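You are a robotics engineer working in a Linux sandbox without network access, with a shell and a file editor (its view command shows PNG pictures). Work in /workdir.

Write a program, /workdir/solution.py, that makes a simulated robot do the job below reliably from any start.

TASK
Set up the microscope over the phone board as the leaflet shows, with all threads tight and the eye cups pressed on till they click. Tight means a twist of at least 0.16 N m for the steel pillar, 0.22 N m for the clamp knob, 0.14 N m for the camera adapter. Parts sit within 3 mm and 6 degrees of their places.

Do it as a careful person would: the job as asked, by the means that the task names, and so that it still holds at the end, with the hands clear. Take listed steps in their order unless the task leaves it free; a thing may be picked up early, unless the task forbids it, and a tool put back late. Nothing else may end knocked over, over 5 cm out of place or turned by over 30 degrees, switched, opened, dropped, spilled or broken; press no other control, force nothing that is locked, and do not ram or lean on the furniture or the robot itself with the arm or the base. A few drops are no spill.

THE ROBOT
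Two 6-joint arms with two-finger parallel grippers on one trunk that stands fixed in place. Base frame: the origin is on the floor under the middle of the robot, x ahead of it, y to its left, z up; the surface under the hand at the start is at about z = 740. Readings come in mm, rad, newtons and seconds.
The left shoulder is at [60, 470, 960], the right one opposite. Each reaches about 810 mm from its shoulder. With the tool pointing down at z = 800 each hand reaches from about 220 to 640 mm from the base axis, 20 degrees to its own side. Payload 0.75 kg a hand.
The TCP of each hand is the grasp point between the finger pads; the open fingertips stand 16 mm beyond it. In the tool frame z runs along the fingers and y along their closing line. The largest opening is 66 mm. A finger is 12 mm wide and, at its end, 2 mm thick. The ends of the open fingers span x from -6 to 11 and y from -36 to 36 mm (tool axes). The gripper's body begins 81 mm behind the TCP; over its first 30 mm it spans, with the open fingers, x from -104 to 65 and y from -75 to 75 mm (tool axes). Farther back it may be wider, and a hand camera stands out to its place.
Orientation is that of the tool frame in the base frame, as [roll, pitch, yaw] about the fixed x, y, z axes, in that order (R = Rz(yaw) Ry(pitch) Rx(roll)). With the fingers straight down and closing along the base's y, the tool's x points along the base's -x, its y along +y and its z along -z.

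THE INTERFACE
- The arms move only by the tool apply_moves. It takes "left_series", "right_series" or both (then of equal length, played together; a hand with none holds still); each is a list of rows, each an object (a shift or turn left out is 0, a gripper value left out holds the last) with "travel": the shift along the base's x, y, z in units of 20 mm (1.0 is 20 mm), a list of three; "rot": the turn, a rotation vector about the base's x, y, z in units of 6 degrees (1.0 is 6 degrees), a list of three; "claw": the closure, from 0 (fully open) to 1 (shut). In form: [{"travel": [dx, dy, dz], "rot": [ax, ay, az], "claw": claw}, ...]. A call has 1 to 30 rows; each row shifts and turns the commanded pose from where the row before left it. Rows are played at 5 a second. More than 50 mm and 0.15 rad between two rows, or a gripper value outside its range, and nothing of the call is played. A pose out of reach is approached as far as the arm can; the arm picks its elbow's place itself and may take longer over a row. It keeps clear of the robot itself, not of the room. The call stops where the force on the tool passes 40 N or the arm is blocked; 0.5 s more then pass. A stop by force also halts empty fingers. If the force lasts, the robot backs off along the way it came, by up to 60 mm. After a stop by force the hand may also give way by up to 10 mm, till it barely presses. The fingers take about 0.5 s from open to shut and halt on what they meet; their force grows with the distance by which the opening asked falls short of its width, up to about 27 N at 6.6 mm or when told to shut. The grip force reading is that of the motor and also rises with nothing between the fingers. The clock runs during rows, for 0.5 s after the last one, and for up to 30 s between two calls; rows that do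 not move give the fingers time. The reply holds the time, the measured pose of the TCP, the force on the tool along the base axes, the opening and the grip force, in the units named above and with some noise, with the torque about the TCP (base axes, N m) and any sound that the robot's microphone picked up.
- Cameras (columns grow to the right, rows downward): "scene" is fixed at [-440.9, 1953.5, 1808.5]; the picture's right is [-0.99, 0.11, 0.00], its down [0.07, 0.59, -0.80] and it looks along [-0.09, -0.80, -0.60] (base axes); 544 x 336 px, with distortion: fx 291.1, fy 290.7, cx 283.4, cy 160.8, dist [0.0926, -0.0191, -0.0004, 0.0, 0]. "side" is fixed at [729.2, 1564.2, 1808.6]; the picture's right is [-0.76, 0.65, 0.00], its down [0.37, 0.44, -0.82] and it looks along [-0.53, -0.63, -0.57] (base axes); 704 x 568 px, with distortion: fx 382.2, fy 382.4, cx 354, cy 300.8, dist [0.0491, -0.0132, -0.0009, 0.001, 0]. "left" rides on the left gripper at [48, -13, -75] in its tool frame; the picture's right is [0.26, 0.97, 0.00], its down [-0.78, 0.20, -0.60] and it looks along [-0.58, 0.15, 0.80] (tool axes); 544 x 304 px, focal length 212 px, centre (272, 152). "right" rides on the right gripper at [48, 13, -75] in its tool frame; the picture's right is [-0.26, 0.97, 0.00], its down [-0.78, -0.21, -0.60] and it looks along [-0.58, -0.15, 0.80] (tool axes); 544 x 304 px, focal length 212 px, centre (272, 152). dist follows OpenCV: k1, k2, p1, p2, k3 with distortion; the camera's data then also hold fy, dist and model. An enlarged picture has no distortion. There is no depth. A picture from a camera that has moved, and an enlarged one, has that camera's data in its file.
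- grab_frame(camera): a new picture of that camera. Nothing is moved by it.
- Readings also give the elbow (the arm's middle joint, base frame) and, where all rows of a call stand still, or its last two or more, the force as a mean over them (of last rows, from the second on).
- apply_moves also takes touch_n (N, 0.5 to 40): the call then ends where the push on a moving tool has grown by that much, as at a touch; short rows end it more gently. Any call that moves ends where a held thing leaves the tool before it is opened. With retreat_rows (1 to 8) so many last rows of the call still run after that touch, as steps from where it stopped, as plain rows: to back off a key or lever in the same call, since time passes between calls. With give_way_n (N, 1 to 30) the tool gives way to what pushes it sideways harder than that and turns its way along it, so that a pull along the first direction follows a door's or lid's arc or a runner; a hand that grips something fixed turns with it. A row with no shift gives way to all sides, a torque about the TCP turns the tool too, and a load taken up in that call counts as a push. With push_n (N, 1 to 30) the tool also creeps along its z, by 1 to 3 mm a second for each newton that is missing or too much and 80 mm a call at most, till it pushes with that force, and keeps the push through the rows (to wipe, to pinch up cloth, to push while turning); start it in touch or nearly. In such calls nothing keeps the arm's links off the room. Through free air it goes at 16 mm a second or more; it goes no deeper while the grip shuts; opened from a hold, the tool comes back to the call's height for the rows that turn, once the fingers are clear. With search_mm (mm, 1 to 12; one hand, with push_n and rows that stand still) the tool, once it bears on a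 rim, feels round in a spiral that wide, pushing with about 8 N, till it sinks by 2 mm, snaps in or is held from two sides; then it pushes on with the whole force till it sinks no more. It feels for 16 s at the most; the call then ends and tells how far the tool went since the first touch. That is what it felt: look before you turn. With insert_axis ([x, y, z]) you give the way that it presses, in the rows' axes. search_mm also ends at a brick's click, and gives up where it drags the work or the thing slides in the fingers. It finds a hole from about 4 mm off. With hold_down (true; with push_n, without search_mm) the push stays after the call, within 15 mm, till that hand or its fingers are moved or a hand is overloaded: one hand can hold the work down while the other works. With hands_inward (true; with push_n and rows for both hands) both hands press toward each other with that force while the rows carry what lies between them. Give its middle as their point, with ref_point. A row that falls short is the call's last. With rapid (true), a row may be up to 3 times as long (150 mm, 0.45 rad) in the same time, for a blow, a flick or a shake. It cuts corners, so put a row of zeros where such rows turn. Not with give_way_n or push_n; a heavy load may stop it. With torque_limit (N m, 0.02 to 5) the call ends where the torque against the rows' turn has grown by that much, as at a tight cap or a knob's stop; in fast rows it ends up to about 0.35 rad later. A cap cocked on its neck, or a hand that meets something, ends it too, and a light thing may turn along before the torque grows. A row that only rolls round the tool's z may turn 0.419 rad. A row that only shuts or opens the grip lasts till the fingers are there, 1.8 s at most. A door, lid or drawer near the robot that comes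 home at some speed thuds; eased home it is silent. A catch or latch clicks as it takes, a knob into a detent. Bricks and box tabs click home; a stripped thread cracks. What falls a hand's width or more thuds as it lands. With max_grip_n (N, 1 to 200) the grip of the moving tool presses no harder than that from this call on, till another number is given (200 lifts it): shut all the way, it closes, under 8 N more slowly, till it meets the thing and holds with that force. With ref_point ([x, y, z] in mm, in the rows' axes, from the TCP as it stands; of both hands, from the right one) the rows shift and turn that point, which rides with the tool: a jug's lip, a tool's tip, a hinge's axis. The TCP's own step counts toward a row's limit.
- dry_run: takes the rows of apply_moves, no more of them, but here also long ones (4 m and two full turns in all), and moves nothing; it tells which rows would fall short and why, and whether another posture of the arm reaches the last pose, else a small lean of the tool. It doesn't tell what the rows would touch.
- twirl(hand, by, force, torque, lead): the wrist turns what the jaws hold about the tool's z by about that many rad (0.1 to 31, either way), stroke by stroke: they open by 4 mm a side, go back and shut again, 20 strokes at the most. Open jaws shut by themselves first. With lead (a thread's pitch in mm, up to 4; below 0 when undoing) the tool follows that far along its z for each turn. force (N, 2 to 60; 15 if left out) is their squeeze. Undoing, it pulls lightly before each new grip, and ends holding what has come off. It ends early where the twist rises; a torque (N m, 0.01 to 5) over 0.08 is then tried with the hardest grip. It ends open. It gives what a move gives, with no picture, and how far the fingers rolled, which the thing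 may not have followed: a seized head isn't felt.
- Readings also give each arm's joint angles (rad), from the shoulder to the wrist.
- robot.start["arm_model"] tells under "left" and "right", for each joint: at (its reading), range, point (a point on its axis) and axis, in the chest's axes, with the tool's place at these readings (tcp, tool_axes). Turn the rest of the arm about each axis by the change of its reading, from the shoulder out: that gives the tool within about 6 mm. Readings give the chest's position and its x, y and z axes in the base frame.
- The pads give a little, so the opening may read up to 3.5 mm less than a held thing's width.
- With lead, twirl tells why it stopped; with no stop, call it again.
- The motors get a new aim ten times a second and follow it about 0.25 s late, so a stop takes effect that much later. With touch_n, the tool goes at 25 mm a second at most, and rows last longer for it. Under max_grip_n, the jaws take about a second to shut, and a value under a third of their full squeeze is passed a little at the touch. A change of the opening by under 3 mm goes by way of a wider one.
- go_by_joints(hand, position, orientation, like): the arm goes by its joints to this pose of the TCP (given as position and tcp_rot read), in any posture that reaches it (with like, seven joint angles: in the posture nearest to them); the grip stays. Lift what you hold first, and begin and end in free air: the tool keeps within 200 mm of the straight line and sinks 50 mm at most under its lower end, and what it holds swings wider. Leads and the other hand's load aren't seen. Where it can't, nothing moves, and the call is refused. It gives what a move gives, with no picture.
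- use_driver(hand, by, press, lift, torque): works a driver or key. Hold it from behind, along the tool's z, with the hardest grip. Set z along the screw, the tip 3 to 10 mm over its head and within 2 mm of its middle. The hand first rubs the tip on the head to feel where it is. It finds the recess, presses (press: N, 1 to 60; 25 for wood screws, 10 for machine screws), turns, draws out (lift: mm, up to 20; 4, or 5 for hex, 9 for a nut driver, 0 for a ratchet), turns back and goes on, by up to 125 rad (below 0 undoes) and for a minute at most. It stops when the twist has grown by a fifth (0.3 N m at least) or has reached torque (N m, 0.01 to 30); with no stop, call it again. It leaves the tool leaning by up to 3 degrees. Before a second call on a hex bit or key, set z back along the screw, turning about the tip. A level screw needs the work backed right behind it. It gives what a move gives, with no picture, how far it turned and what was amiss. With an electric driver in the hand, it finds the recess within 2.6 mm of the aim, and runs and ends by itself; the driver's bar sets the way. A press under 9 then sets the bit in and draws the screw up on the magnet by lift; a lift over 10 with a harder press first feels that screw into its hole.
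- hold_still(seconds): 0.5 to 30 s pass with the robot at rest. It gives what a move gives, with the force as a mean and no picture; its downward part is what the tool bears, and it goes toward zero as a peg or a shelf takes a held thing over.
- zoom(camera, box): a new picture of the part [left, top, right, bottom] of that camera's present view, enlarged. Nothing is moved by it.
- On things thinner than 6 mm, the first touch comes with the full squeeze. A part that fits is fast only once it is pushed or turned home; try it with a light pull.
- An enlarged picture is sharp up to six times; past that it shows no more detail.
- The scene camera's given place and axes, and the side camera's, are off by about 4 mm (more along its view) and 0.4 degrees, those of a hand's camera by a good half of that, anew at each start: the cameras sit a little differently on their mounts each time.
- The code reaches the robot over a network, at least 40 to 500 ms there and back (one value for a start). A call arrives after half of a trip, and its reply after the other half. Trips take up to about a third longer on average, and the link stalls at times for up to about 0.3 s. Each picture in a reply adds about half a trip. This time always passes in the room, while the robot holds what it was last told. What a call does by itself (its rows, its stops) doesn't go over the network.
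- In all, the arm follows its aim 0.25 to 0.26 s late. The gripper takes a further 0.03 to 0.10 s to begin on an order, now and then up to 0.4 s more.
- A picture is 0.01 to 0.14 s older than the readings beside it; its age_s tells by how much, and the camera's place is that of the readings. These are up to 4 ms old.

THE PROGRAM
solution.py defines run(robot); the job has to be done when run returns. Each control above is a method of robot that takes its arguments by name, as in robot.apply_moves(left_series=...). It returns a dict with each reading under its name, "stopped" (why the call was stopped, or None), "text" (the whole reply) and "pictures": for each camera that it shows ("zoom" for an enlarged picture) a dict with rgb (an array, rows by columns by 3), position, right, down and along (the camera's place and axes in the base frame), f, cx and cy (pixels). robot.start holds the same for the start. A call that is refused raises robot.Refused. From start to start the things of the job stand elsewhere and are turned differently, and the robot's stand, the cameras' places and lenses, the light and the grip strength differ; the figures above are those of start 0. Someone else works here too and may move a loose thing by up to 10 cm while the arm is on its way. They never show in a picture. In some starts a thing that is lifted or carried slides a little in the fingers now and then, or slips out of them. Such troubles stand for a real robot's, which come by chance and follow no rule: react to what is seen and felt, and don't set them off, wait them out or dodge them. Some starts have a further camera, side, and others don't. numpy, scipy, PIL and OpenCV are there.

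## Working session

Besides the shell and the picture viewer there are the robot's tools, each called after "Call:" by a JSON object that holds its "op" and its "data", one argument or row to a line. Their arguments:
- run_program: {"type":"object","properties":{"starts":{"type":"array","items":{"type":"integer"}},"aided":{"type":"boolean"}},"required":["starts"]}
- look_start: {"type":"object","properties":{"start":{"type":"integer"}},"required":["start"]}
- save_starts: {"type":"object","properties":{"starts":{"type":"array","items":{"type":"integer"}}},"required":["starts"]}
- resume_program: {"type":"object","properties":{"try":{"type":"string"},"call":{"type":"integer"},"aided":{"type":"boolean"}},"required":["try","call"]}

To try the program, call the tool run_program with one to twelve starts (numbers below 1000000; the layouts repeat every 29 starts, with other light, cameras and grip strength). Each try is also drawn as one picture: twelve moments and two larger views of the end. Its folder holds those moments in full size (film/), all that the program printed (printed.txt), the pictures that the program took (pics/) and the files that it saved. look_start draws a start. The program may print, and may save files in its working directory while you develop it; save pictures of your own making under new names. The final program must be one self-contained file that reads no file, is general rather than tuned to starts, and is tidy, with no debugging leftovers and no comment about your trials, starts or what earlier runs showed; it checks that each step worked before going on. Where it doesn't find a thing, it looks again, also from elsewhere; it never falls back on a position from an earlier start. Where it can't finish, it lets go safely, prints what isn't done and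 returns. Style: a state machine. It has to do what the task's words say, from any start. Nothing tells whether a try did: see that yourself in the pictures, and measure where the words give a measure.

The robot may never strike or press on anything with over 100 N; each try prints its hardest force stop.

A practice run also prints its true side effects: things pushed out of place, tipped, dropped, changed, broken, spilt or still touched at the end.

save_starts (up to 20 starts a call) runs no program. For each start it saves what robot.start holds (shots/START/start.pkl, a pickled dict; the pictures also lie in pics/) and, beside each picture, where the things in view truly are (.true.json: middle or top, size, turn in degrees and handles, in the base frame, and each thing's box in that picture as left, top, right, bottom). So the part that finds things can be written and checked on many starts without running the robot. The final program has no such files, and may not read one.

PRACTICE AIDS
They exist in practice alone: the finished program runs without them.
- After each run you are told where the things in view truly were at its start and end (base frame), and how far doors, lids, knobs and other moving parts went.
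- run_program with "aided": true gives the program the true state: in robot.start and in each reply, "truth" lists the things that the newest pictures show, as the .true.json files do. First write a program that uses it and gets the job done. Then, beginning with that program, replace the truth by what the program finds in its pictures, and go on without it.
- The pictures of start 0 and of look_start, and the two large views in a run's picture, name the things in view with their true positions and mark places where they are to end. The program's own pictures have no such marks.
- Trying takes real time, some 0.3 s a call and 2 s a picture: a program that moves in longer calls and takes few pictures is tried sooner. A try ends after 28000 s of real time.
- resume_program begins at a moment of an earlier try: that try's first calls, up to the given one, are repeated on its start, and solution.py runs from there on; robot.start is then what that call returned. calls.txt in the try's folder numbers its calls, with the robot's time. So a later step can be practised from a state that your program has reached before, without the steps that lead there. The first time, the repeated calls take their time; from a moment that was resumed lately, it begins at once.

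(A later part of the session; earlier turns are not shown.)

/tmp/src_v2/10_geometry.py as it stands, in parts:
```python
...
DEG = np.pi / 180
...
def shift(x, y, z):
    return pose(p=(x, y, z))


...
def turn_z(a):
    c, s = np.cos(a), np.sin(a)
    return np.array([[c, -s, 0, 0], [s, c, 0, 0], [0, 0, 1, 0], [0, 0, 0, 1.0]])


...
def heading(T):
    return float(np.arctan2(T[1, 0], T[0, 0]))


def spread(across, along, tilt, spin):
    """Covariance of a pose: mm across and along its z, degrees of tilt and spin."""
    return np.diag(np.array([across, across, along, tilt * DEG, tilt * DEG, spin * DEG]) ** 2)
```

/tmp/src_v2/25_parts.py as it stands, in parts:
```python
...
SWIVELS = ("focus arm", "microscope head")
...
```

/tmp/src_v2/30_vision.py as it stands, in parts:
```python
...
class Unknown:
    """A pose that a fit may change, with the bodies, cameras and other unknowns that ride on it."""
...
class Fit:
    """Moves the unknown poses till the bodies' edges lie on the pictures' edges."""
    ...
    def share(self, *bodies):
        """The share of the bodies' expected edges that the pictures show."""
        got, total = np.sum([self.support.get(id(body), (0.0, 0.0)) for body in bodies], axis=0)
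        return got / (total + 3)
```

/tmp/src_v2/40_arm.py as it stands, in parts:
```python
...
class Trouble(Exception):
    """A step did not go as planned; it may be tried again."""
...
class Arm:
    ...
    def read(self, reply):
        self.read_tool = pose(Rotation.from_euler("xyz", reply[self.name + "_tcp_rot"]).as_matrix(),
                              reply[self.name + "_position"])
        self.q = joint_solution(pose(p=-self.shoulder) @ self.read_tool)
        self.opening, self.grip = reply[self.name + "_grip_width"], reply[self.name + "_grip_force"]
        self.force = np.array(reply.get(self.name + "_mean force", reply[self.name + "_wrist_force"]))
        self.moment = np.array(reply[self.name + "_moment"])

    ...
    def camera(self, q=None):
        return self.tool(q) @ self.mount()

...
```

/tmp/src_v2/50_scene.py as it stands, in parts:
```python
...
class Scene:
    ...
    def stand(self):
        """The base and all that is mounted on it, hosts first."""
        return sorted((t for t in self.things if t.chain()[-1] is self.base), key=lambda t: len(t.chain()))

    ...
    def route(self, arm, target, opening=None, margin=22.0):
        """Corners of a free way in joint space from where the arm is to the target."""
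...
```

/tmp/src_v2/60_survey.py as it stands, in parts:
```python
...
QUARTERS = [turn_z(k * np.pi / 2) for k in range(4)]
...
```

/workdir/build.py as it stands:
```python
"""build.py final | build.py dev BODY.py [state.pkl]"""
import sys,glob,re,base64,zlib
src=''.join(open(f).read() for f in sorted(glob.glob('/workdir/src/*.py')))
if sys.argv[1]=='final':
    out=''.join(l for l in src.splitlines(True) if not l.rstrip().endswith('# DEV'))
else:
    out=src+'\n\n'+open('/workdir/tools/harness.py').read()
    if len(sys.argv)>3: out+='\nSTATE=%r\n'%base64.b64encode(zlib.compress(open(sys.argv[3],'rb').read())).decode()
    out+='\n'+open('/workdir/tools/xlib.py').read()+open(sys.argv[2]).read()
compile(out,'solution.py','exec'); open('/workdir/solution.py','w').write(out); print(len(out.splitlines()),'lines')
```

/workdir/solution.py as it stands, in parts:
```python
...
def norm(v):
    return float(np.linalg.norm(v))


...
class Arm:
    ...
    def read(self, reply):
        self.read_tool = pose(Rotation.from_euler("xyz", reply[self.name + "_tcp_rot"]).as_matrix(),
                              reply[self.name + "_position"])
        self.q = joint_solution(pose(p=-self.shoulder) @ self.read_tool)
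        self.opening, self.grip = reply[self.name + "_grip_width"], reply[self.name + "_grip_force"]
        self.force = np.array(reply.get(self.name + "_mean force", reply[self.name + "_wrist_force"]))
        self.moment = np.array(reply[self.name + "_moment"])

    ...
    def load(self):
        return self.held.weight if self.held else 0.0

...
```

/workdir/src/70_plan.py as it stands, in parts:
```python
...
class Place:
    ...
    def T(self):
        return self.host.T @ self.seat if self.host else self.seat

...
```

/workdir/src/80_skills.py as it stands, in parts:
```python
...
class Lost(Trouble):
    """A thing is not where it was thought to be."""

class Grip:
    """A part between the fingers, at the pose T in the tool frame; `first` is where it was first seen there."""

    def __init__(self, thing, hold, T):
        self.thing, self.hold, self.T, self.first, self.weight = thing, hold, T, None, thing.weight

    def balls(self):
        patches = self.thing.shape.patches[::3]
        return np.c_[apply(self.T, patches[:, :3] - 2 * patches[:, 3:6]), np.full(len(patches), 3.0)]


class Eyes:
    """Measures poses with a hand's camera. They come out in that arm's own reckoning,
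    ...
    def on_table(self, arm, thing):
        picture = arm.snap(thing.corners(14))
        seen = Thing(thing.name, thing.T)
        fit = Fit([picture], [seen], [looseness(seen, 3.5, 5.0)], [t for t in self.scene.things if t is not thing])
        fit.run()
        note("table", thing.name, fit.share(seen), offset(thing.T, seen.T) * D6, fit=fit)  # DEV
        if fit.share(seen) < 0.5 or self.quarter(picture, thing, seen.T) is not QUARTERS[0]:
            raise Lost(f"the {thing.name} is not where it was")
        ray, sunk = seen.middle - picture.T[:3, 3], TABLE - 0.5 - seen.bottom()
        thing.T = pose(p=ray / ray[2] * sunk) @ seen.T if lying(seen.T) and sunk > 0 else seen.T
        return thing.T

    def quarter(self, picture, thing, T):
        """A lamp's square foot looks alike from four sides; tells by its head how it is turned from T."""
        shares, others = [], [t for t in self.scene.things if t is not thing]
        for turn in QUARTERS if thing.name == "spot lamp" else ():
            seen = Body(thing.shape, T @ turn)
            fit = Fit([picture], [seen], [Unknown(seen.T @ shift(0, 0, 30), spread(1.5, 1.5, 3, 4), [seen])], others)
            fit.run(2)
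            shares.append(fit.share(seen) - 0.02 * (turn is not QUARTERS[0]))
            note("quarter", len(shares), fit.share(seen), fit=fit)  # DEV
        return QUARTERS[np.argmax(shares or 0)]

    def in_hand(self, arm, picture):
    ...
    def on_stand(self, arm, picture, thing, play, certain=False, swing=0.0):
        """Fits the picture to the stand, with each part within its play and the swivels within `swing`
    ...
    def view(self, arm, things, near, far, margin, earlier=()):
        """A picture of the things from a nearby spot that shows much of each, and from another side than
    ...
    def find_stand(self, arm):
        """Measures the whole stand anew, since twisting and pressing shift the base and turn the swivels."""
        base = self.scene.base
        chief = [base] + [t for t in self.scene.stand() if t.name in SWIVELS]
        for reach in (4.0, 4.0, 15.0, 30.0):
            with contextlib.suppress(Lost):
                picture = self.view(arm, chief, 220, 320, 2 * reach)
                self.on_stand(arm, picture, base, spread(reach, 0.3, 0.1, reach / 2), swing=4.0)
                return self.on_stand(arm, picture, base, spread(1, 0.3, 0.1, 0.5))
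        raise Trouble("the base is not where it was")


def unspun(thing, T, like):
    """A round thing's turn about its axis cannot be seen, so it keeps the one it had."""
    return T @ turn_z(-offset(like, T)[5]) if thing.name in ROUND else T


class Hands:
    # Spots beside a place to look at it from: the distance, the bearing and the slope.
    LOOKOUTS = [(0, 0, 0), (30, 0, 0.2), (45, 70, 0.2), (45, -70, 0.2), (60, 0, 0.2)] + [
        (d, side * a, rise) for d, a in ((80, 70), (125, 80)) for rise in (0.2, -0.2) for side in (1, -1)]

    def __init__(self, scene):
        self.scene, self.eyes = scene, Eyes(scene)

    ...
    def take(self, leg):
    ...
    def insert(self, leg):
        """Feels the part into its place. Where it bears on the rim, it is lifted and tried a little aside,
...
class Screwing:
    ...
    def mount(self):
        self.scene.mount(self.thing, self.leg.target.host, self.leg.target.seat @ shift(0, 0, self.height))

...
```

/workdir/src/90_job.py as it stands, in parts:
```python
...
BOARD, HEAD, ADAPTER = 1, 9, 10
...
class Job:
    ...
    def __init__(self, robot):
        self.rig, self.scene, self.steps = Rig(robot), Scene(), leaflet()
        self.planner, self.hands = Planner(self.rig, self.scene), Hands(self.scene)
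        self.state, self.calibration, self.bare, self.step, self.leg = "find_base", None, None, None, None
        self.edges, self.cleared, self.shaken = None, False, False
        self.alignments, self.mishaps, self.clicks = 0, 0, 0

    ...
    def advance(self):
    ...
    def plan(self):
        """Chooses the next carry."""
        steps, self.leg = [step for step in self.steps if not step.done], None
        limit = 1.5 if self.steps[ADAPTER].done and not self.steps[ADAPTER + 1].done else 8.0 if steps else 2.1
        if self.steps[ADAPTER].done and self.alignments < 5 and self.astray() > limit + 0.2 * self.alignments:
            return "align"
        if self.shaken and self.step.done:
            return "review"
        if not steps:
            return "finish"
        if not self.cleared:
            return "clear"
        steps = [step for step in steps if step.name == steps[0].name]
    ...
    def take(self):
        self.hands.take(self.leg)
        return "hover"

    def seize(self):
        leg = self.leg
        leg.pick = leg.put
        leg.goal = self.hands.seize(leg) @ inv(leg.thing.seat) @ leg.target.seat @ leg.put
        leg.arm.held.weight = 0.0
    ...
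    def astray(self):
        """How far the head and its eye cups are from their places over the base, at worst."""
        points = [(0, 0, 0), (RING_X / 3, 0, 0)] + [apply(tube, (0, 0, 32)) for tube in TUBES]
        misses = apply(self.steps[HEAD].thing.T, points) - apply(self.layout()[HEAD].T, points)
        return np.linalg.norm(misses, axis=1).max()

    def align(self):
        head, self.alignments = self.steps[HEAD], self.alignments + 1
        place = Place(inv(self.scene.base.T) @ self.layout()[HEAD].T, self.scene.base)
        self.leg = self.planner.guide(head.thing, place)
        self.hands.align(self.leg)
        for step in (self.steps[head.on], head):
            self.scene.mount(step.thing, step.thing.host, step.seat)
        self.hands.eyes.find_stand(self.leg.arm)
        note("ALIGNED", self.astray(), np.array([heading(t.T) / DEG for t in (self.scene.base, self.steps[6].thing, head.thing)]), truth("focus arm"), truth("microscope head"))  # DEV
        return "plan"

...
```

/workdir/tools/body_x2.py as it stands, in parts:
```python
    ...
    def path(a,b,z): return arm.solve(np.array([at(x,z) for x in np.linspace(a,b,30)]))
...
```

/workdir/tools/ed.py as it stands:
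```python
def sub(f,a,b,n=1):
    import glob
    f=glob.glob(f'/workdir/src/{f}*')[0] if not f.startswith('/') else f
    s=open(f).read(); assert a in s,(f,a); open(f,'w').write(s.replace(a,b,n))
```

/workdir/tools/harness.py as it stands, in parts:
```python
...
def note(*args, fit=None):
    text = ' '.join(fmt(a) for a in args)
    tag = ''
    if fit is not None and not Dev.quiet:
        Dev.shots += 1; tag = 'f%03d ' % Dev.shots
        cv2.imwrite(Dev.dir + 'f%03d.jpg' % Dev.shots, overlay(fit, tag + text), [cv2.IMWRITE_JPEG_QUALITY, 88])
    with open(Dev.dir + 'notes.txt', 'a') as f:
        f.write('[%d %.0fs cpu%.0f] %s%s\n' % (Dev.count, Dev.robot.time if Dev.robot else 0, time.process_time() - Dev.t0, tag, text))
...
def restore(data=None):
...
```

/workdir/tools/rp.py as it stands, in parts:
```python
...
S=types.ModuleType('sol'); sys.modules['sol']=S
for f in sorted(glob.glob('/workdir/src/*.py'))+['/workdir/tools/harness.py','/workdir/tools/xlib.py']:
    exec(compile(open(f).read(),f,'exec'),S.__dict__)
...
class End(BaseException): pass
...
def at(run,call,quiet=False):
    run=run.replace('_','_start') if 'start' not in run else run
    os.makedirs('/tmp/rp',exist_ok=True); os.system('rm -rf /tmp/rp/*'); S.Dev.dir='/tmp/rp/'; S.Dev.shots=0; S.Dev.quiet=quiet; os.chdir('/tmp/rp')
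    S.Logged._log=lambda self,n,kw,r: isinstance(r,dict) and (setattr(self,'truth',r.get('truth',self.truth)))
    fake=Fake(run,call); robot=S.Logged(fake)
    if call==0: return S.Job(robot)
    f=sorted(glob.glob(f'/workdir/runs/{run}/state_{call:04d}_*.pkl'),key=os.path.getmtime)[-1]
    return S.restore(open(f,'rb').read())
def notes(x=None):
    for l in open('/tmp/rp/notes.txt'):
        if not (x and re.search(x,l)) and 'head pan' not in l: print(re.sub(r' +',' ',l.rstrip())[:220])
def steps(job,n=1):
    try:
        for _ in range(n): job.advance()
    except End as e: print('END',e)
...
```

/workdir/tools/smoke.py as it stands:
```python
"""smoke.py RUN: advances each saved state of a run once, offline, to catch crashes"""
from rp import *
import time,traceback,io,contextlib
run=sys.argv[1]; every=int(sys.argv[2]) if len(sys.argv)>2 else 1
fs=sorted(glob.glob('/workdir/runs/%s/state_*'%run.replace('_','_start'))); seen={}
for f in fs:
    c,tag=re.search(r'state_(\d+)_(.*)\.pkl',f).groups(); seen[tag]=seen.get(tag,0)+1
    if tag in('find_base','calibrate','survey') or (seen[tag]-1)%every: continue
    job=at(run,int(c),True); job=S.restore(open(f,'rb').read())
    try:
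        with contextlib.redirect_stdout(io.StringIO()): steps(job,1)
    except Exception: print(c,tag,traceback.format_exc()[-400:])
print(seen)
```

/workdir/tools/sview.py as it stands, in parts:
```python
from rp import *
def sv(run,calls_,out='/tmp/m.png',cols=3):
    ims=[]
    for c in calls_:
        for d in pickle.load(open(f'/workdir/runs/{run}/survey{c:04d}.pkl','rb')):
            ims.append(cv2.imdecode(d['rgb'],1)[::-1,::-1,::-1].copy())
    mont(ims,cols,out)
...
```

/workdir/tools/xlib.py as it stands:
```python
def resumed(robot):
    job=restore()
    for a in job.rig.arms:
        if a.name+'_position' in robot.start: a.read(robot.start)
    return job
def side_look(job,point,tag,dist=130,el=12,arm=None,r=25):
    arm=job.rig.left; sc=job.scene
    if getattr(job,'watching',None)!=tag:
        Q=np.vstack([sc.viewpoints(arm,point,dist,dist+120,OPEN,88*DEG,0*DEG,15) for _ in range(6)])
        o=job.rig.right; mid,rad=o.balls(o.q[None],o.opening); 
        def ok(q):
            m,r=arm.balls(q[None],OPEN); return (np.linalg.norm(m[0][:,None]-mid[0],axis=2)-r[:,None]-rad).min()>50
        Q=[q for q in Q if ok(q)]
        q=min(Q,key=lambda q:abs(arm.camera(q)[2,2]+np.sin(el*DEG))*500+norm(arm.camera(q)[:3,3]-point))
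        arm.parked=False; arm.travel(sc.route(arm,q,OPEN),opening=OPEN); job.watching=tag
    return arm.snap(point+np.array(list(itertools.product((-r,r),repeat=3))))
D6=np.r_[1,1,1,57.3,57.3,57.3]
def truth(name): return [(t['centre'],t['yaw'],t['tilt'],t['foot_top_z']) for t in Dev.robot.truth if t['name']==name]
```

```bash
cd /workdir; cp -r src /tmp/src_v3; cat > /tmp/e3.py <<'E'
import sys; sys.path.insert(0,'/workdir/tools')
from ed import sub
sub('80','''class Grip:
''','''class Turned(Trouble):
    """A thing lies the other way round than was thought."""


class Grip:
''')
sub('80','''        if fit.share(seen) < 0.5 or self.quarter(picture, thing, seen.T) is not QUARTERS[0]:
            raise Lost(f"the {thing.name} is not where it was")
''','''        turn = self.quarter(picture, thing, seen.T)
        if fit.share(seen) < 0.5 or (turn is not QUARTERS[0] and thing.name == "spot lamp"):
            raise Lost(f"the {thing.name} is not where it was")
        if turn is not QUARTERS[0]:
            thing.T = seen.T @ turn
            raise Turned(f"the {thing.name} lies the other way round")
''')
sub('80','''        """A lamp's square foot looks alike from four sides; tells by its head how it is turned from T."""
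''','''        """A lamp's square foot looks alike from four sides, the board's outline from two; tells by the
        lamp's head or the board's shield how it is turned from T."""
''')
sub('80','''        for turn in QUARTERS if thing.name == "spot lamp" else ():
''','''        turns = {"spot lamp": QUARTERS, "phone board": QUARTERS[::2]}.get(thing.name, [])
        for turn in turns:
''')
sub('80','''            fit = Fit([picture], [seen], [Unknown(seen.T @ shift(0, 0, 30), spread(1.5, 1.5, 3, 4), [seen])], others)
''','''            about = seen.T @ shift(0, 0, min(thing.shape.high[2], 30))
            fit = Fit([picture], [seen], [Unknown(about, spread(1.5, 1.5, 3, 4), [seen])], others)
''')
sub('80','''        return QUARTERS[np.argmax(shares or 0)]
''','''        return turns[np.argmax(shares)] if turns else QUARTERS[0]
''')
sub('80','''        raise Trouble("the base is not where it was")
''','''        raise Trouble("the base is not where it was")

    def gauge(self, arm):
        """Measures how the swivels are turned, as the mean over views from several sides."""
        base, swivels = self.scene.base, [t for t in self.scene.stand() if t.name in SWIVELS]
        pictures, turns = [], [[heading(t.seat) for t in swivels]]
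        for _ in range(3):
            with contextlib.suppress(Trouble):
                pictures.append(self.view(arm, [base] + swivels, 220, 320, 8, pictures))
                self.on_stand(arm, pictures[-1], base, spread(1, 0.3, 0.1, 0.5), swing=1.0)
                turns.append([heading(t.seat) for t in swivels])
        for thing, turn in zip(swivels, np.mean(turns, axis=0)):
            self.scene.mount(thing, thing.host, thing.seat @ turn_z(turn - heading(thing.seat)))
        note("GAUGED", np.array(turns) / DEG)  # DEV
''')
sub('90','''self.edges, self.cleared, self.shaken = None, False, False''','''self.edges, self.cleared, self.shaken, self.gauged = None, False, False, False''')
sub('90','''        limit = 1.5 if self.steps[ADAPTER].done and not self.steps[ADAPTER + 1].done else 8.0 if steps else 2.1
''','''        limit = 1.5 if self.steps[ADAPTER].done and not self.steps[ADAPTER + 1].done else 8.0 if steps else 1.7
        if not (steps or self.gauged):
            return "gauge"
''')
sub('90','''        self.hands.take(self.leg)
        return "hover"
''','''        try:
            self.hands.take(self.leg)
        except Turned:
            self.leg, self.state = None, "plan"
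            raise
        return "hover"
''')
sub('90','''    def align(self):
        head, self.alignments = self.steps[HEAD], self.alignments + 1
''','''    def gauge(self):
        self.hands.eyes.gauge(min(self.rig.arms, key=lambda arm: arm.parked))
        self.gauged = True
        return "plan"

    def align(self):
        head, self.alignments, self.gauged = self.steps[HEAD], self.alignments + 1, False
''')
E
tools/py /tmp/e3.py; cat > /tmp/q.py <<'E'
import sys; sys.path.insert(0,'/workdir/tools')
from rp import *
for run in sys.argv[1:]:
    L=open(f'/workdir/runs/{run}/notes.txt').read().split('\n'); res=[]
    for key,state in (('STATE take phone board','take'),('STATE check phone board','check')):
        for l in [l for l in L if key in l][:2]:
            call=int(l[1:].split()[0])
            try:
                job=at(run,call,quiet=False); job=S.restore(open(f'/workdir/runs/{run}/state_{call:04d}_{state}.pkl','rb').read())
            except Exception as e: res.append('x'); continue
            orig=S.Eyes.quarter; got=[]
            def q(self,p,t,T):
                orig(self,p,t,T); raise End('q')
            S.Eyes.quarter=q
            try: job.advance()
            except End: pass
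            S.Eyes.quarter=orig
            res.append(state[0]+':'+'/'.join(x.split()[-1] for x in open('/tmp/rp/notes.txt') if 'quarter' in x))
    print(run,res,flush=True)
E
sed -i "s#/tmp/rp/notes.txt#'+S.Dev.dir+'notes.txt#; s#open(''+#open(#" /tmp/q.py; timeout 100 tools/py /tmp/q.py $(ls runs | grep -E '^04[79]_') 2>&1 | tail -14
```

```text
047_start31 ['t:0.93/0.59', 't:0.91/0.57', 'c:0.87/0.59']
047_start33 []
047_start38 ['t:0.91/0.64', 't:0.87/0.56']
047_start41 ['t:0.91/0.54', 't:0.91/0.55', 'c:0.90/0.51']
047_start42 ['t:0.91/0.61', 't:0.94/0.56', 'c:0.91/0.54']
047_start44 ['t:0.91/0.63', 't:0.95/0.58', 'c:0.90/0.67']
047_start45 ['t:0.94/0.63', 'c:0.92/0.63']
047_start48 ['t:0.90/0.60', 't:0.93/0.53', 'c:0.90/0.60']
049_start21 ['t:0.94/0.61', 'c:0.91/0.58']
049_start23 ['t:0.91/0.56', 't:0.93/0.59', 'c:0.94/0.60']
```

```bash
cd /workdir; cat > /tmp/t.py <<'E'
import sys; sys.path.insert(0,'/workdir/tools')
from rp import *
run='047_start45'
L=open(f'/workdir/runs/{run}/notes.txt').read().split('\n')
call=int([l for l in L if 'STATE take phone board' in l][0][1:].split()[0])
job=at(run,call); job=S.restore(open(f'/workdir/runs/{run}/state_{call:04d}_take.pkl','rb').read())
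t=job.leg.thing; print(S.heading(t.T)/S.DEG); flip=S.turn_z(np.pi); t.T=t.T@flip; job.leg.pick=flip
job.advance(); print(job.state, S.heading(t.T)/S.DEG); job.advance(); print(job.state)
E
(timeout 60 tools/py /tmp/t.py 2>&1 | tail -5) & timeout 100 tools/py tools/smoke.py 047_31 1 2>&1 | tail -4; wait; python3 build.py final; grep -cE "note\(|truth|# DEV|save_survey|pickle|open\(" solution.py; awk 'length>120' solution.py | wc -l; python3 -c "import ast;ast.parse(open('/workdir/solution.py').read())"; cp solution.py /tmp/final_v4.py
```

```text
-30.588542630724525
In the state 'plan': the phone board lies the other way round.
plan -30.583598168224952
take
3217 lines
0
0
```

```bash
cd /workdir; cat > /tmp/g.py <<'E'
import sys; sys.path.insert(0,'/workdir/tools')
from rp import *
run='047_start45'
f=sorted(glob.glob(f'/workdir/runs/{run}/state_*_check.pkl'))[-1]; call=int(f.split('state_')[1][:4])
job=at(run,call); job=S.restore(open(f,'rb').read()); job.gauged=False
pics=[]; view=S.Eyes.view
def keep(self,*a,**k): pics.append(view(self,*a,**k)); return pics[-1]
S.Eyes.view=keep
job.advance(); print(job.state,len(pics)); job.advance(); print(job.state, job.astray())
S.Eyes.view=view; goes=[]
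def go(self,arm,q,opening=None): self.route(arm,q,opening); goes.append(arm.camera(q)[:3,3]); arm.goal=q
S.Scene.go=go; S.Arm.snap=lambda self,*a,**k: pics[-1]
job.advance(); print(job.state,job.astray(),goes); job.advance(); print(job.state); notes('STATE|table|hand')
E
timeout 50 tools/py /tmp/g.py 2>&1 | tail -9 | cut -c1-220
```

```text
align
[1055 0s cpu2] f001 stand base 0.73 0.73 of 118 arm [ 0.66 -0.1 0.74 -0.02 -0.16 -0. ] play [ 0.23 -0.04 0.02 -0. -0.01 -0.02] swivel [-0.55 0.65]
[1055 0s cpu4] f002 stand base 0.73 0.74 of 118 arm [ 0.66 -0.09 0.75 -0.02 -0.17 0. ] play [ 0.01 -0.01 0.02 -0. -0.01 0. ] swivel [-0.02 0.01]
[1055 0s cpu5] f003 stand eye cup 0.79 0.77 of 116 arm [-0.3 -0.18 0.25 -0.13 -0.01 0.02] play [-0.12 0.03 0.05 0.11 -0.07 0. ] swivel [ 0.43 -0.87]
[1055 0s cpu5] CHECK eye cup [-0.12 0.03 0.05 0.11 -0.07 0. ] [([395.0, -100.0, 995.0], -64.0, 35, [975.0, 1015.0])]
[1055 0s cpu8] f004 stand base 0.74 0.74 of 120 arm [ 0.87 0.02 0.77 -0.03 -0.18 0.03] play [ 0.08 0.03 0.02 -0. -0.01 0.02] swivel [-0.38 0.8 ]
[1055 0s cpu10] f005 stand base 0.74 0.74 of 120 arm [ 0.73 -0.08 0.77 -0.02 -0.17 0. ] play [ 0.03 -0. 0.02 -0. -0.01 0.01] swivel [-0.04 0.05]
[1055 0s cpu12] f006 stand base 0.74 0.74 of 120 arm [ 0.68 -0.08 0.77 -0.02 -0.17 0. ] play [ 0.01 -0. 0.02 -0. -0.01 0. ] swivel [-0.01 0. ]
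[1055 0s cpu12] GAUGED [[-0.24 4.25] [-0.63 5.05] [-0.67 5.1 ] [-0.68 5.1 ]]
```

Call:
{"op": "run_program", "data": {
  "starts": [338,234,500,617,735,853,973,1019]
}}

```text
start 338: the program ran to its end; ended at 2194 s after 1340 calls; force stops 0; side effects: none; picture: runs/052_start338/film.png
truly, at the start (base frame, mm): stage mat middle [447.0, 177.0, 745.0], turned -86.0 degrees; phone board middle [331.0, 304.0, 754.0], turned -97.0 degrees; red collar middle [332.0, 64.0, 752.0], turned 135.0 degrees; focus arm middle [636.0, 183.0, 760.0], turned -168.0 degrees; brass washer middle [330.0, -215.0, 742.0], turned -30.0 degrees; microscope head middle [488.0, -266.0, 804.0], turned 86.0 degrees; eyepiece middle [402.0, -318.0, 765.0], turned -174.0 degrees; eyepiece middle [364.0, -93.0, 765.0], turned 132.0 degrees; blue camera middle [395.0, -387.0, 767.0], turned 115.0 degrees; spot lamp middle [653.0, -411.0, 748.0], turned 37.0 degrees; spot lamp middle [455.0, -473.0, 748.0], turned -83.0 degrees; steel pillar middle [571.0, 412.0, 826.0], turned -33.0 degrees; clamp knob middle [368.0, 176.0, 751.0], turned -170.0 degrees; eye cup middle [414.0, 57.0, 748.0], turned -179.0 degrees; camera adapter middle [305.0, -428.0, 757.0], turned 132.0 degrees; lamp holder middle [568.0, -380.0, 749.0], turned -90.0 degrees
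truly, at the end (base frame, mm): stage mat middle [502.0, -66.0, 763.0], turned 89.0 degrees; phone board middle [502.0, -66.0, 768.0], turned -92.0 degrees; red collar middle [592.0, -68.0, 865.0], turned 58.0 degrees; focus arm middle [540.0, -67.0, 898.0], turned -91.0 degrees; brass washer middle [592.0, -67.0, 920.0], turned 44.0 degrees; microscope head middle [490.0, -67.0, 914.0], turned -91.0 degrees; eyepiece middle [458.0, -35.0, 973.0], turned -57.0 degrees; eyepiece middle [457.0, -97.0, 973.0], turned -23.0 degrees; blue camera middle [514.0, -67.0, 1003.0], turned 69.0 degrees; spot lamp middle [502.0, -128.0, 798.0], turned 89.0 degrees; spot lamp middle [503.0, -5.0, 798.0], turned -91.0 degrees; steel pillar middle [592.0, -68.0, 845.0], turned 119.0 degrees; clamp knob middle [592.0, -68.0, 934.0], turned 107.0 degrees; eye cup middle [442.0, -97.0, 995.0], turned -30.0 degrees; eye cup middle [442.0, -35.0, 995.0], turned -94.0 degrees; camera adapter middle [514.0, -67.0, 979.0], turned -34.0 degrees
In the state 'align': the left arm cannot go straight on.
The microscope is set up.

start 234: the program ran to its end; ended at 2325 s after 1352 calls; force stops 0; side effects: none; picture: runs/052_start234/film.png
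truly, at the start (base frame, mm): stage mat middle [412.0, 347.0, 745.0], turned -148.0 degrees; phone board middle [374.0, 188.0, 754.0], turned -89.0 degrees; red collar middle [577.0, 69.0, 752.0], turned 41.0 degrees; focus arm middle [598.0, 213.0, 760.0], turned 125.0 degrees; brass washer middle [480.0, -283.0, 742.0], turned 161.0 degrees; microscope head middle [618.0, -241.0, 804.0], turned -177.0 degrees; eyepiece middle [415.0, -432.0, 765.0], turned -14.0 degrees; eyepiece middle [302.0, -70.0, 765.0], turned -54.0 degrees; blue camera middle [361.0, -343.0, 767.0], turned -112.0 degrees; spot lamp middle [268.0, -239.0, 748.0], turned -168.0 degrees; spot lamp middle [601.0, -482.0, 748.0], turned -91.0 degrees; steel pillar middle [403.0, 68.0, 826.0], turned 153.0 degrees; clamp knob middle [632.0, 379.0, 751.0], turned 57.0 degrees; eye cup middle [693.0, -390.0, 748.0], turned 69.0 degrees; eye cup middle [414.0, -216.0, 748.0], turned -20.0 degrees; camera adapter middle [463.0, -491.0, 757.0], turned 67.0 degrees
truly, at the end (base frame, mm): stage mat middle [504.0, -66.0, 763.0], turned 90.0 degrees; phone board middle [504.0, -65.0, 768.0], turned -91.0 degrees; red collar middle [594.0, -66.0, 865.0], turned -5.0 degrees; focus arm middle [541.0, -65.0, 898.0], turned -91.0 degrees; microscope head middle [492.0, -65.0, 914.0], turned -90.0 degrees; eyepiece middle [459.0, -96.0, 973.0], turned 16.0 degrees; eyepiece middle [459.0, -34.0, 973.0], turned 8.0 degrees; blue camera middle [515.0, -65.0, 1003.0], turned -8.0 degrees; spot lamp middle [503.0, -127.0, 798.0], turned 91.0 degrees; spot lamp middle [504.0, -5.0, 798.0], turned -92.0 degrees; steel pillar middle [593.0, -66.0, 845.0], turned -148.0 degrees; clamp knob middle [593.0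, -66.0, 934.0], turned -31.0 degrees; eye cup middle [443.0, -34.0, 995.0], turned 155.0 degrees; eye cup middle [443.0, -96.0, 995.0], turned 157.0 degrees; camera adapter middle [515.0, -65.0, 979.0], turned -85.0 degrees; orange lead middle [378.0, 527.0, 742.0]
In the state 'screw': something is in the right hand's way.
The microscope is set up.

start 500: the program ran to its end; ended at 2146 s after 1304 calls; force stops 0; side effects: none; picture: runs/052_start500/film.png
truly, at the start (base frame, mm): stage mat middle [333.0, 378.0, 745.0], turned -135.0 degrees; phone board middle [432.0, 188.0, 754.0], turned -99.0 degrees; red collar middle [663.0, -86.0, 752.0], turned -164.0 degrees; focus arm middle [607.0, 194.0, 760.0], turned 82.0 degrees; brass washer middle [330.0, 191.0, 742.0], turned 171.0 degrees; microscope head middle [636.0, -234.0, 804.0], turned -97.0 degrees; eyepiece middle [390.0, -519.0, 765.0], turned 145.0 degrees; eyepiece middle [681.0, -416.0, 765.0], turned -145.0 degrees; blue camera middle [500.0, -425.0, 767.0], turned -69.0 degrees; spot lamp middle [405.0, -213.0, 748.0], turned 5.0 degrees; spot lamp middle [376.0, -418.0, 748.0], turned 78.0 degrees; steel pillar middle [586.0, 328.0, 826.0], turned -147.0 degrees; clamp knob middle [421.0, 77.0, 751.0], turned 33.0 degrees; eye cup middle [539.0, -220.0, 748.0], turned -35.0 degrees; eye cup middle [276.0, -256.0, 748.0], turned -91.0 degrees; camera adapter middle [403.0, -302.0, 757.0], turned 40.0 degrees
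truly, at the end (base frame, mm): stage mat middle [503.0, -66.0, 763.0], turned 89.0 degrees; phone board middle [503.0, -66.0, 768.0], turned -92.0 degrees; red collar middle [592.0, -68.0, 865.0], turned -135.0 degrees; focus arm middle [540.0, -67.0, 898.0], turned -91.0 degrees; brass washer middle [592.0, -68.0, 920.0], turned 119.0 degrees; microscope head middle [490.0, -67.0, 914.0], turned -91.0 degrees; eyepiece middle [457.0, -97.0, 973.0], turned 156.0 degrees; eyepiece middle [457.0, -35.0, 972.0], turned -130.0 degrees; blue camera middle [514.0, -67.0, 1003.0], turned 36.0 degrees; spot lamp middle [501.0, -128.0, 798.0], turned 90.0 degrees; spot lamp middle [503.0, -5.0, 798.0], turned -91.0 degrees; steel pillar middle [592.0, -68.0, 845.0], turned -150.0 degrees; clamp knob middle [592.0, -68.0, 934.0], turned 33.0 degrees; eye cup middle [441.0, -97.0, 995.0], turned 140.0 degrees; eye cup middle [442.0, -35.0, 995.0], turned -162.0 degrees; camera adapter middle [514.0, -67.0, 979.0], turned 19.0 degrees
In the state 'hover': the right arm was stopped: stopped in row 9 (right hand): the held thing left the tool; the commanded pose is now the measured one.
The microscope is set up.

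start 617: the program ran to its end; ended at 2018 s after 1092 calls; force stops 0; side effects: none; picture: runs/052_start617/film.png
truly, at the start (base frame, mm): stage mat middle [283.0, -178.0, 745.0], turned 129.0 degrees; phone board middle [319.0, 244.0, 754.0], turned -61.0 degrees; red collar middle [284.0, 44.0, 752.0], turned 178.0 degrees; focus arm middle [480.0, 251.0, 760.0], turned -68.0 degrees; brass washer middle [255.0, 146.0, 742.0], turned -21.0 degrees; microscope head middle [579.0, -307.0, 804.0], turned 83.0 degrees; eyepiece middle [615.0, -56.0, 765.0], turned -113.0 degrees; eyepiece middle [302.0, -369.0, 765.0], turned -107.0 degrees; blue camera middle [507.0, -589.0, 767.0], turned 14.0 degrees; spot lamp middle [408.0, -324.0, 748.0], turned 56.0 degrees; spot lamp middle [416.0, -449.0, 748.0], turned -43.0 degrees; steel pillar middle [583.0, 14.0, 826.0], turned -142.0 degrees; clamp knob middle [364.0, 135.0, 751.0], turned 4.0 degrees; eye cup middle [288.0, -43.0, 748.0], turned 2.0 degrees; camera adapter middle [407.0, -245.0, 757.0], turned -57.0 degrees; lamp holder middle [518.0, -430.0, 749.0], turned -90.0 degrees
truly, at the end (base frame, mm): stage mat middle [453.0, -116.0, 763.0], turned -91.0 degrees; phone board middle [453.0, -116.0, 768.0], turned -91.0 degrees; red collar middle [542.0, -117.0, 865.0], turned 87.0 degrees; focus arm middle [490.0, -117.0, 898.0], turned -91.0 degrees; microscope head middle [441.0, -116.0, 914.0], turned -90.0 degrees; eyepiece middle [407.0, -147.0, 972.0], turned -13.0 degrees; eyepiece middle [408.0, -85.0, 973.0], turned -103.0 degrees; blue camera middle [464.0, -116.0, 1003.0], turned 148.0 degrees; spot lamp middle [452.0, -177.0, 798.0], turned 91.0 degrees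; spot lamp middle [453.0, -55.0, 798.0], turned -91.0 degrees; steel pillar middle [543.0, -117.0, 845.0], turned -158.0 degrees; clamp knob middle [543.0, -117.0, 934.0], turned -40.0 degrees; eye cup middle [392.0, -147.0, 995.0], turned 98.0 degrees; eye cup middle [392.0, -85.0, 995.0], turned 65.0 degrees; camera adapter middle [464.0, -116.0, 979.0], turned -43.0 degrees; orange lead middle [328.0, 477.0, 742.0]
The microscope is set up.

start 735: the program ran to its end; ended at 1917 s after 1139 calls; force stops 0; side effects: none; picture: runs/052_start735/film.png
truly, at the start (base frame, mm): stage mat middle [274.0, 171.0, 745.0], turned -1.0 degrees; phone board middle [296.0, 303.0, 754.0], turned -82.0 degrees; red collar middle [373.0, 417.0, 752.0], turned 0.0 degrees; focus arm middle [516.0, 247.0, 760.0], turned 101.0 degrees; brass washer middle [618.0, -63.0, 742.0], turned -88.0 degrees; microscope head middle [394.0, -292.0, 804.0], turned 85.0 degrees; eyepiece middle [542.0, -242.0, 765.0], turned -177.0 degrees; eyepiece middle [247.0, -363.0, 765.0], turned -96.0 degrees; blue camera middle [241.0, -194.0, 767.0], turned -169.0 degrees; spot lamp middle [507.0, -525.0, 748.0], turned -122.0 degrees; spot lamp middle [321.0, -130.0, 748.0], turned -62.0 degrees; steel pillar middle [327.0, 87.0, 826.0], turned 127.0 degrees; clamp knob middle [523.0, 407.0, 751.0], turned 78.0 degrees; eye cup middle [658.0, -320.0, 748.0], turned -22.0 degrees; eye cup middle [319.0, -418.0, 748.0], turned 168.0 degrees; camera adapter middle [255.0, -60.0, 757.0], turned 139.0 degrees
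truly, at the end (base frame, mm): stage mat middle [451.0, -67.0, 763.0], turned 89.0 degrees; phone board middle [451.0, -68.0, 768.0], turned -92.0 degrees; red collar middle [541.0, -69.0, 865.0], turned -119.0 degrees; focus arm middle [489.0, -68.0, 898.0], turned -92.0 degrees; microscope head middle [439.0, -66.0, 914.0], turned -91.0 degrees; eyepiece middle [405.0, -96.0, 973.0], turned 6.0 degrees; eyepiece middle [407.0, -34.0, 973.0], turned -120.0 degrees; blue camera middle [463.0, -67.0, 1003.0], turned 75.0 degrees; spot lamp middle [453.0, -6.0, 798.0], turned -92.0 degrees; spot lamp middle [450.0, -128.0, 798.0], turned 89.0 degrees; steel pillar middle [541.0, -69.0, 845.0], turned 114.0 degrees; clamp knob middle [541.0, -69.0, 934.0], turned -25.0 degrees; eye cup middle [391.0, -34.0, 995.0], turned 56.0 degrees; eye cup middle [390.0, -96.0, 995.0], turned 118.0 degrees; camera adapter middle [463.0, -67.0, 979.0], turned 122.0 degrees; orange lead middle [328.0, 527.0, 742.0]
The microscope is set up.

start 853: the program ran to its end; ended at 2152 s after 1219 calls; force stops 0; side effects: none; picture: runs/052_start853/film.png
truly, at the start (base frame, mm): stage mat middle [352.0, 155.0, 745.0], turned -85.0 degrees; phone board middle [314.0, 289.0, 754.0], turned -87.0 degrees; red collar middle [569.0, 329.0, 752.0], turned -156.0 degrees; focus arm middle [493.0, 237.0, 760.0], turned 89.0 degrees; brass washer middle [450.0, 70.0, 742.0], turned 17.0 degrees; microscope head middle [539.0, -250.0, 804.0], turned -168.0 degrees; eyepiece middle [368.0, -349.0, 765.0], turned 0.0 degrees; eyepiece middle [371.0, 22.0, 765.0], turned 91.0 degrees; blue camera middle [381.0, -489.0, 767.0], turned -100.0 degrees; spot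 lamp middle [290.0, -456.0, 748.0], turned 29.0 degrees; spot lamp middle [450.0, -356.0, 748.0], turned -41.0 degrees; steel pillar middle [623.0, 78.0, 826.0], turned -149.0 degrees; clamp knob middle [623.0, 149.0, 751.0], turned 64.0 degrees; eye cup middle [365.0, -158.0, 748.0], turned -91.0 degrees; eye cup middle [343.0, -102.0, 748.0], turned 72.0 degrees; camera adapter middle [412.0, -267.0, 757.0], turned -129.0 degrees
truly, at the end (base frame, mm): stage mat middle [502.0, -67.0, 763.0], turned -91.0 degrees; phone board middle [502.0, -66.0, 768.0], turned -92.0 degrees; red collar middle [592.0, -69.0, 865.0], turned -97.0 degrees; focus arm middle [540.0, -68.0, 898.0], turned -91.0 degrees; brass washer middle [592.0, -69.0, 920.0], turned 16.0 degrees; microscope head middle [490.0, -68.0, 914.0], turned -90.0 degrees; eyepiece middle [457.0, -98.0, 972.0], turned 67.0 degrees; eyepiece middle [457.0, -37.0, 973.0], turned 78.0 degrees; blue camera middle [514.0, -68.0, 1003.0], turned 36.0 degrees; spot lamp middle [501.0, -128.0, 798.0], turned 89.0 degrees; spot lamp middle [503.0, -5.0, 798.0], turned -91.0 degrees; steel pillar middle [592.0, -69.0, 845.0], turned 165.0 degrees; clamp knob middle [592.0, -69.0, 934.0], turned -48.0 degrees; eye cup middle [441.0, -98.0, 995.0], turned 178.0 degrees; eye cup middle [442.0, -37.0, 995.0], turned -133.0 degrees; camera adapter middle [514.0, -68.0, 979.0], turned 6.0 degrees
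The microscope is set up.

start 973: the program ran to its end; ended at 1924 s after 1064 calls; force stops 0; side effects: none; picture: runs/052_start973/film.png
truly, at the start (base frame, mm): stage mat middle [269.0, 44.0, 745.0], turned -13.0 degrees; phone board middle [276.0, 255.0, 754.0], turned -121.0 degrees; red collar middle [684.0, 226.0, 752.0], turned -157.0 degrees; focus arm middle [427.0, 251.0, 760.0], turned -50.0 degrees; microscope head middle [535.0, -227.0, 804.0], turned -90.0 degrees; eyepiece middle [614.0, -245.0, 765.0], turned 134.0 degrees; eyepiece middle [267.0, -125.0, 765.0], turned 109.0 degrees; blue camera middle [420.0, -521.0, 767.0], turned -105.0 degrees; spot lamp middle [372.0, -311.0, 748.0], turned 44.0 degrees; spot lamp middle [540.0, -441.0, 751.0], turned -41.0 degrees; steel pillar middle [288.0, 139.0, 826.0], turned -50.0 degrees; clamp knob middle [361.0, 73.0, 751.0], turned 2.0 degrees; eye cup middle [619.0, -329.0, 748.0], turned 49.0 degrees; eye cup middle [410.0, -217.0, 748.0], turned 169.0 degrees; camera adapter middle [307.0, -213.0, 757.0], turned -129.0 degrees; lamp holder middle [509.0, -411.0, 749.0], turned -101.0 degrees
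truly, at the end (base frame, mm): stage mat middle [452.0, -66.0, 763.0], turned -90.0 degrees; phone board middle [452.0, -66.0, 768.0], turned -91.0 degrees; red collar middle [543.0, -66.0, 865.0], turned 169.0 degrees; focus arm middle [491.0, -65.0, 898.0], turned -91.0 degrees; brass washer middle [543.0, -66.0, 920.0], turned 137.0 degrees; microscope head middle [441.0, -65.0, 914.0], turned -90.0 degrees; eyepiece middle [408.0, -33.0, 973.0], turned -100.0 degrees; eyepiece middle [408.0, -95.0, 973.0], turned -144.0 degrees; blue camera middle [464.0, -65.0, 1003.0], turned 19.0 degrees; spot lamp middle [454.0, -4.0, 798.0], turned -89.0 degrees; spot lamp middle [453.0, -127.0, 798.0], turned 89.0 degrees; steel pillar middle [543.0, -66.0, 845.0], turned -15.0 degrees; clamp knob middle [543.0, -66.0, 934.0], turned 35.0 degrees; eye cup middle [392.0, -33.0, 995.0], turned 121.0 degrees; eye cup middle [392.0, -95.0, 995.0], turned -69.0 degrees; camera adapter middle [464.0, -65.0, 979.0], turned -129.0 degrees
The microscope is set up.

start 1019: the program ran to its end; ended at 2669 s after 1382 calls; force stops 0; side effects: none; picture: runs/052_start1019/film.png
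truly, at the start (base frame, mm): stage mat middle [463.0, 407.0, 745.0], turned -106.0 degrees; phone board middle [340.0, 138.0, 754.0], turned -86.0 degrees; red collar middle [477.0, 70.0, 752.0], turned -71.0 degrees; focus arm middle [579.0, 198.0, 760.0], turned -9.0 degrees; brass washer middle [344.0, 273.0, 742.0], turned 18.0 degrees; microscope head middle [641.0, -230.0, 804.0], turned -21.0 degrees; eyepiece middle [324.0, -454.0, 765.0], turned 3.0 degrees; eyepiece middle [322.0, -254.0, 765.0], turned 67.0 degrees; blue camera middle [667.0, -469.0, 767.0], turned -96.0 degrees; spot lamp middle [699.0, -376.0, 748.0], turned 180.0 degrees; spot lamp middle [626.0, -365.0, 748.0], turned -120.0 degrees; steel pillar middle [607.0, 78.0, 826.0], turned -147.0 degrees; clamp knob middle [550.0, 362.0, 751.0], turned -27.0 degrees; eye cup middle [514.0, -259.0, 748.0], turned 68.0 degrees; eye cup middle [361.0, -372.0, 748.0], turned -153.0 degrees; camera adapter middle [496.0, -495.0, 757.0], turned -144.0 degrees
truly, at the end (base frame, mm): stage mat middle [503.0, -66.0, 763.0], turned 90.0 degrees; phone board middle [503.0, -66.0, 768.0], turned -91.0 degrees; red collar middle [593.0, -67.0, 865.0], turned -58.0 degrees; focus arm middle [541.0, -66.0, 898.0], turned -91.0 degrees; brass washer middle [593.0, -67.0, 920.0], turned -45.0 degrees; microscope head middle [491.0, -66.0, 914.0], turned -90.0 degrees; eyepiece middle [458.0, -35.0, 973.0], turned 118.0 degrees; eyepiece middle [458.0, -97.0, 973.0], turned 96.0 degrees; blue camera middle [514.0, -66.0, 1003.0], turned 173.0 degrees; spot lamp middle [502.0, -127.0, 798.0], turned 91.0 degrees; spot lamp middle [503.0, -5.0, 798.0], turned -91.0 degrees; steel pillar middle [593.0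, -67.0, 845.0], turned -133.0 degrees; clamp knob middle [593.0, -67.0, 934.0], turned 148.0 degrees; eye cup middle [442.0, -97.0, 995.0], turned -122.0 degrees; eye cup middle [442.0, -35.0, 995.0], turned 158.0 degrees; camera adapter middle [514.0, -66.0, 979.0], turned 21.0 degrees
In the state 'take': the steel pillar slipped out.
In the state 'take': the blue camera is not where it was.
The microscope is set up.
```

```bash
cd /workdir; cmp solution.py /tmp/final_v4.py && echo same; grep -cE "note\(|truth|# DEV|save_survey|pickle|open\(" solution.py; cat > /tmp/b.py <<'E'
import glob,json,cv2,numpy as np
rows=[]
for s,P in ((234,(593,-66,922)),(617,(543,-117,922)),(735,(541,-69,922))):
    out=[]
    for f in sorted(glob.glob(f'/workdir/runs/052_start{s}/pics/*.png'),key=lambda f:int(f.split('/')[-1].split('_')[0]))[::-1][:45]:
        try: d=json.load(open(f[:-4]+'.json'))
        except Exception: continue
        l=np.array([d['right'],d['down'],d['along']])@(np.array(P)-d['position'])
        if l[2]>40:
            u,v=d['f']*l[0]/l[2]+d['cx'],d['f']*l[1]/l[2]+d['cy']; im=cv2.imread(f); r=int(d['f']*55/l[2])
            if 10<u<im.shape[1]-10 and 10<v<im.shape[0]-10:
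                c=cv2.resize(cv2.getRectSubPix(im,(2*r,2*r),(float(u),float(v))),(200,200),interpolation=cv2.INTER_CUBIC)
                cv2.putText(c,f'{s} '+f.split('/')[-1][:4],(3,15),0,0.5,(0,0,255),1); out.append((abs(d['position'][2]-P[2])/np.linalg.norm(l),c))
    out=[c for _,c in sorted(out,key=lambda o:o[0])[:5]]
    while len(out)<5: out.append(np.zeros((200,200,3),np.uint8))
    rows.append(np.hstack(out))
cv2.imwrite('/tmp/m.png',np.vstack(rows))
E
tools/py /tmp/b.py
```

```text
same
0
```

View /tmp/m.png

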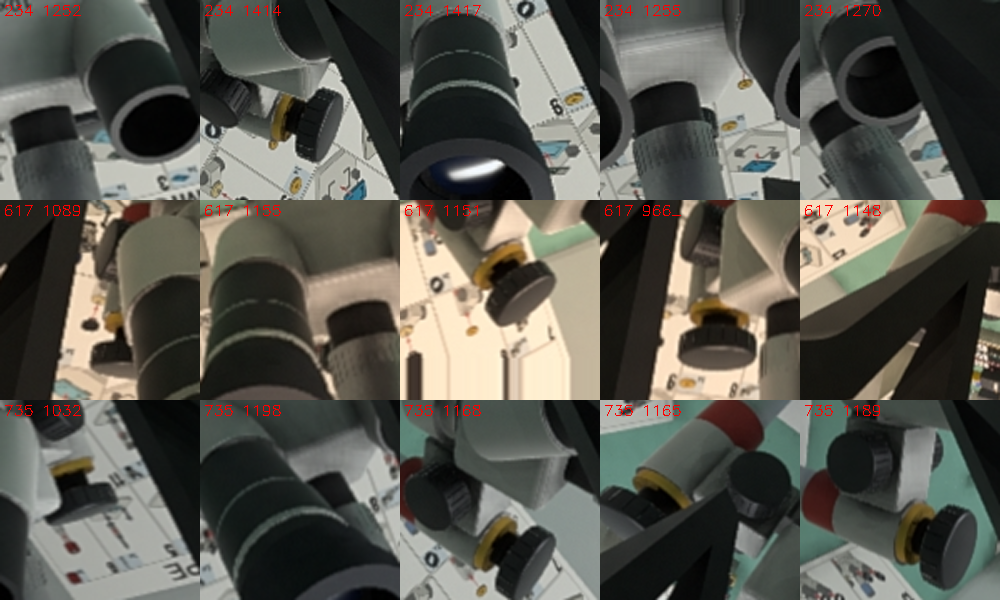

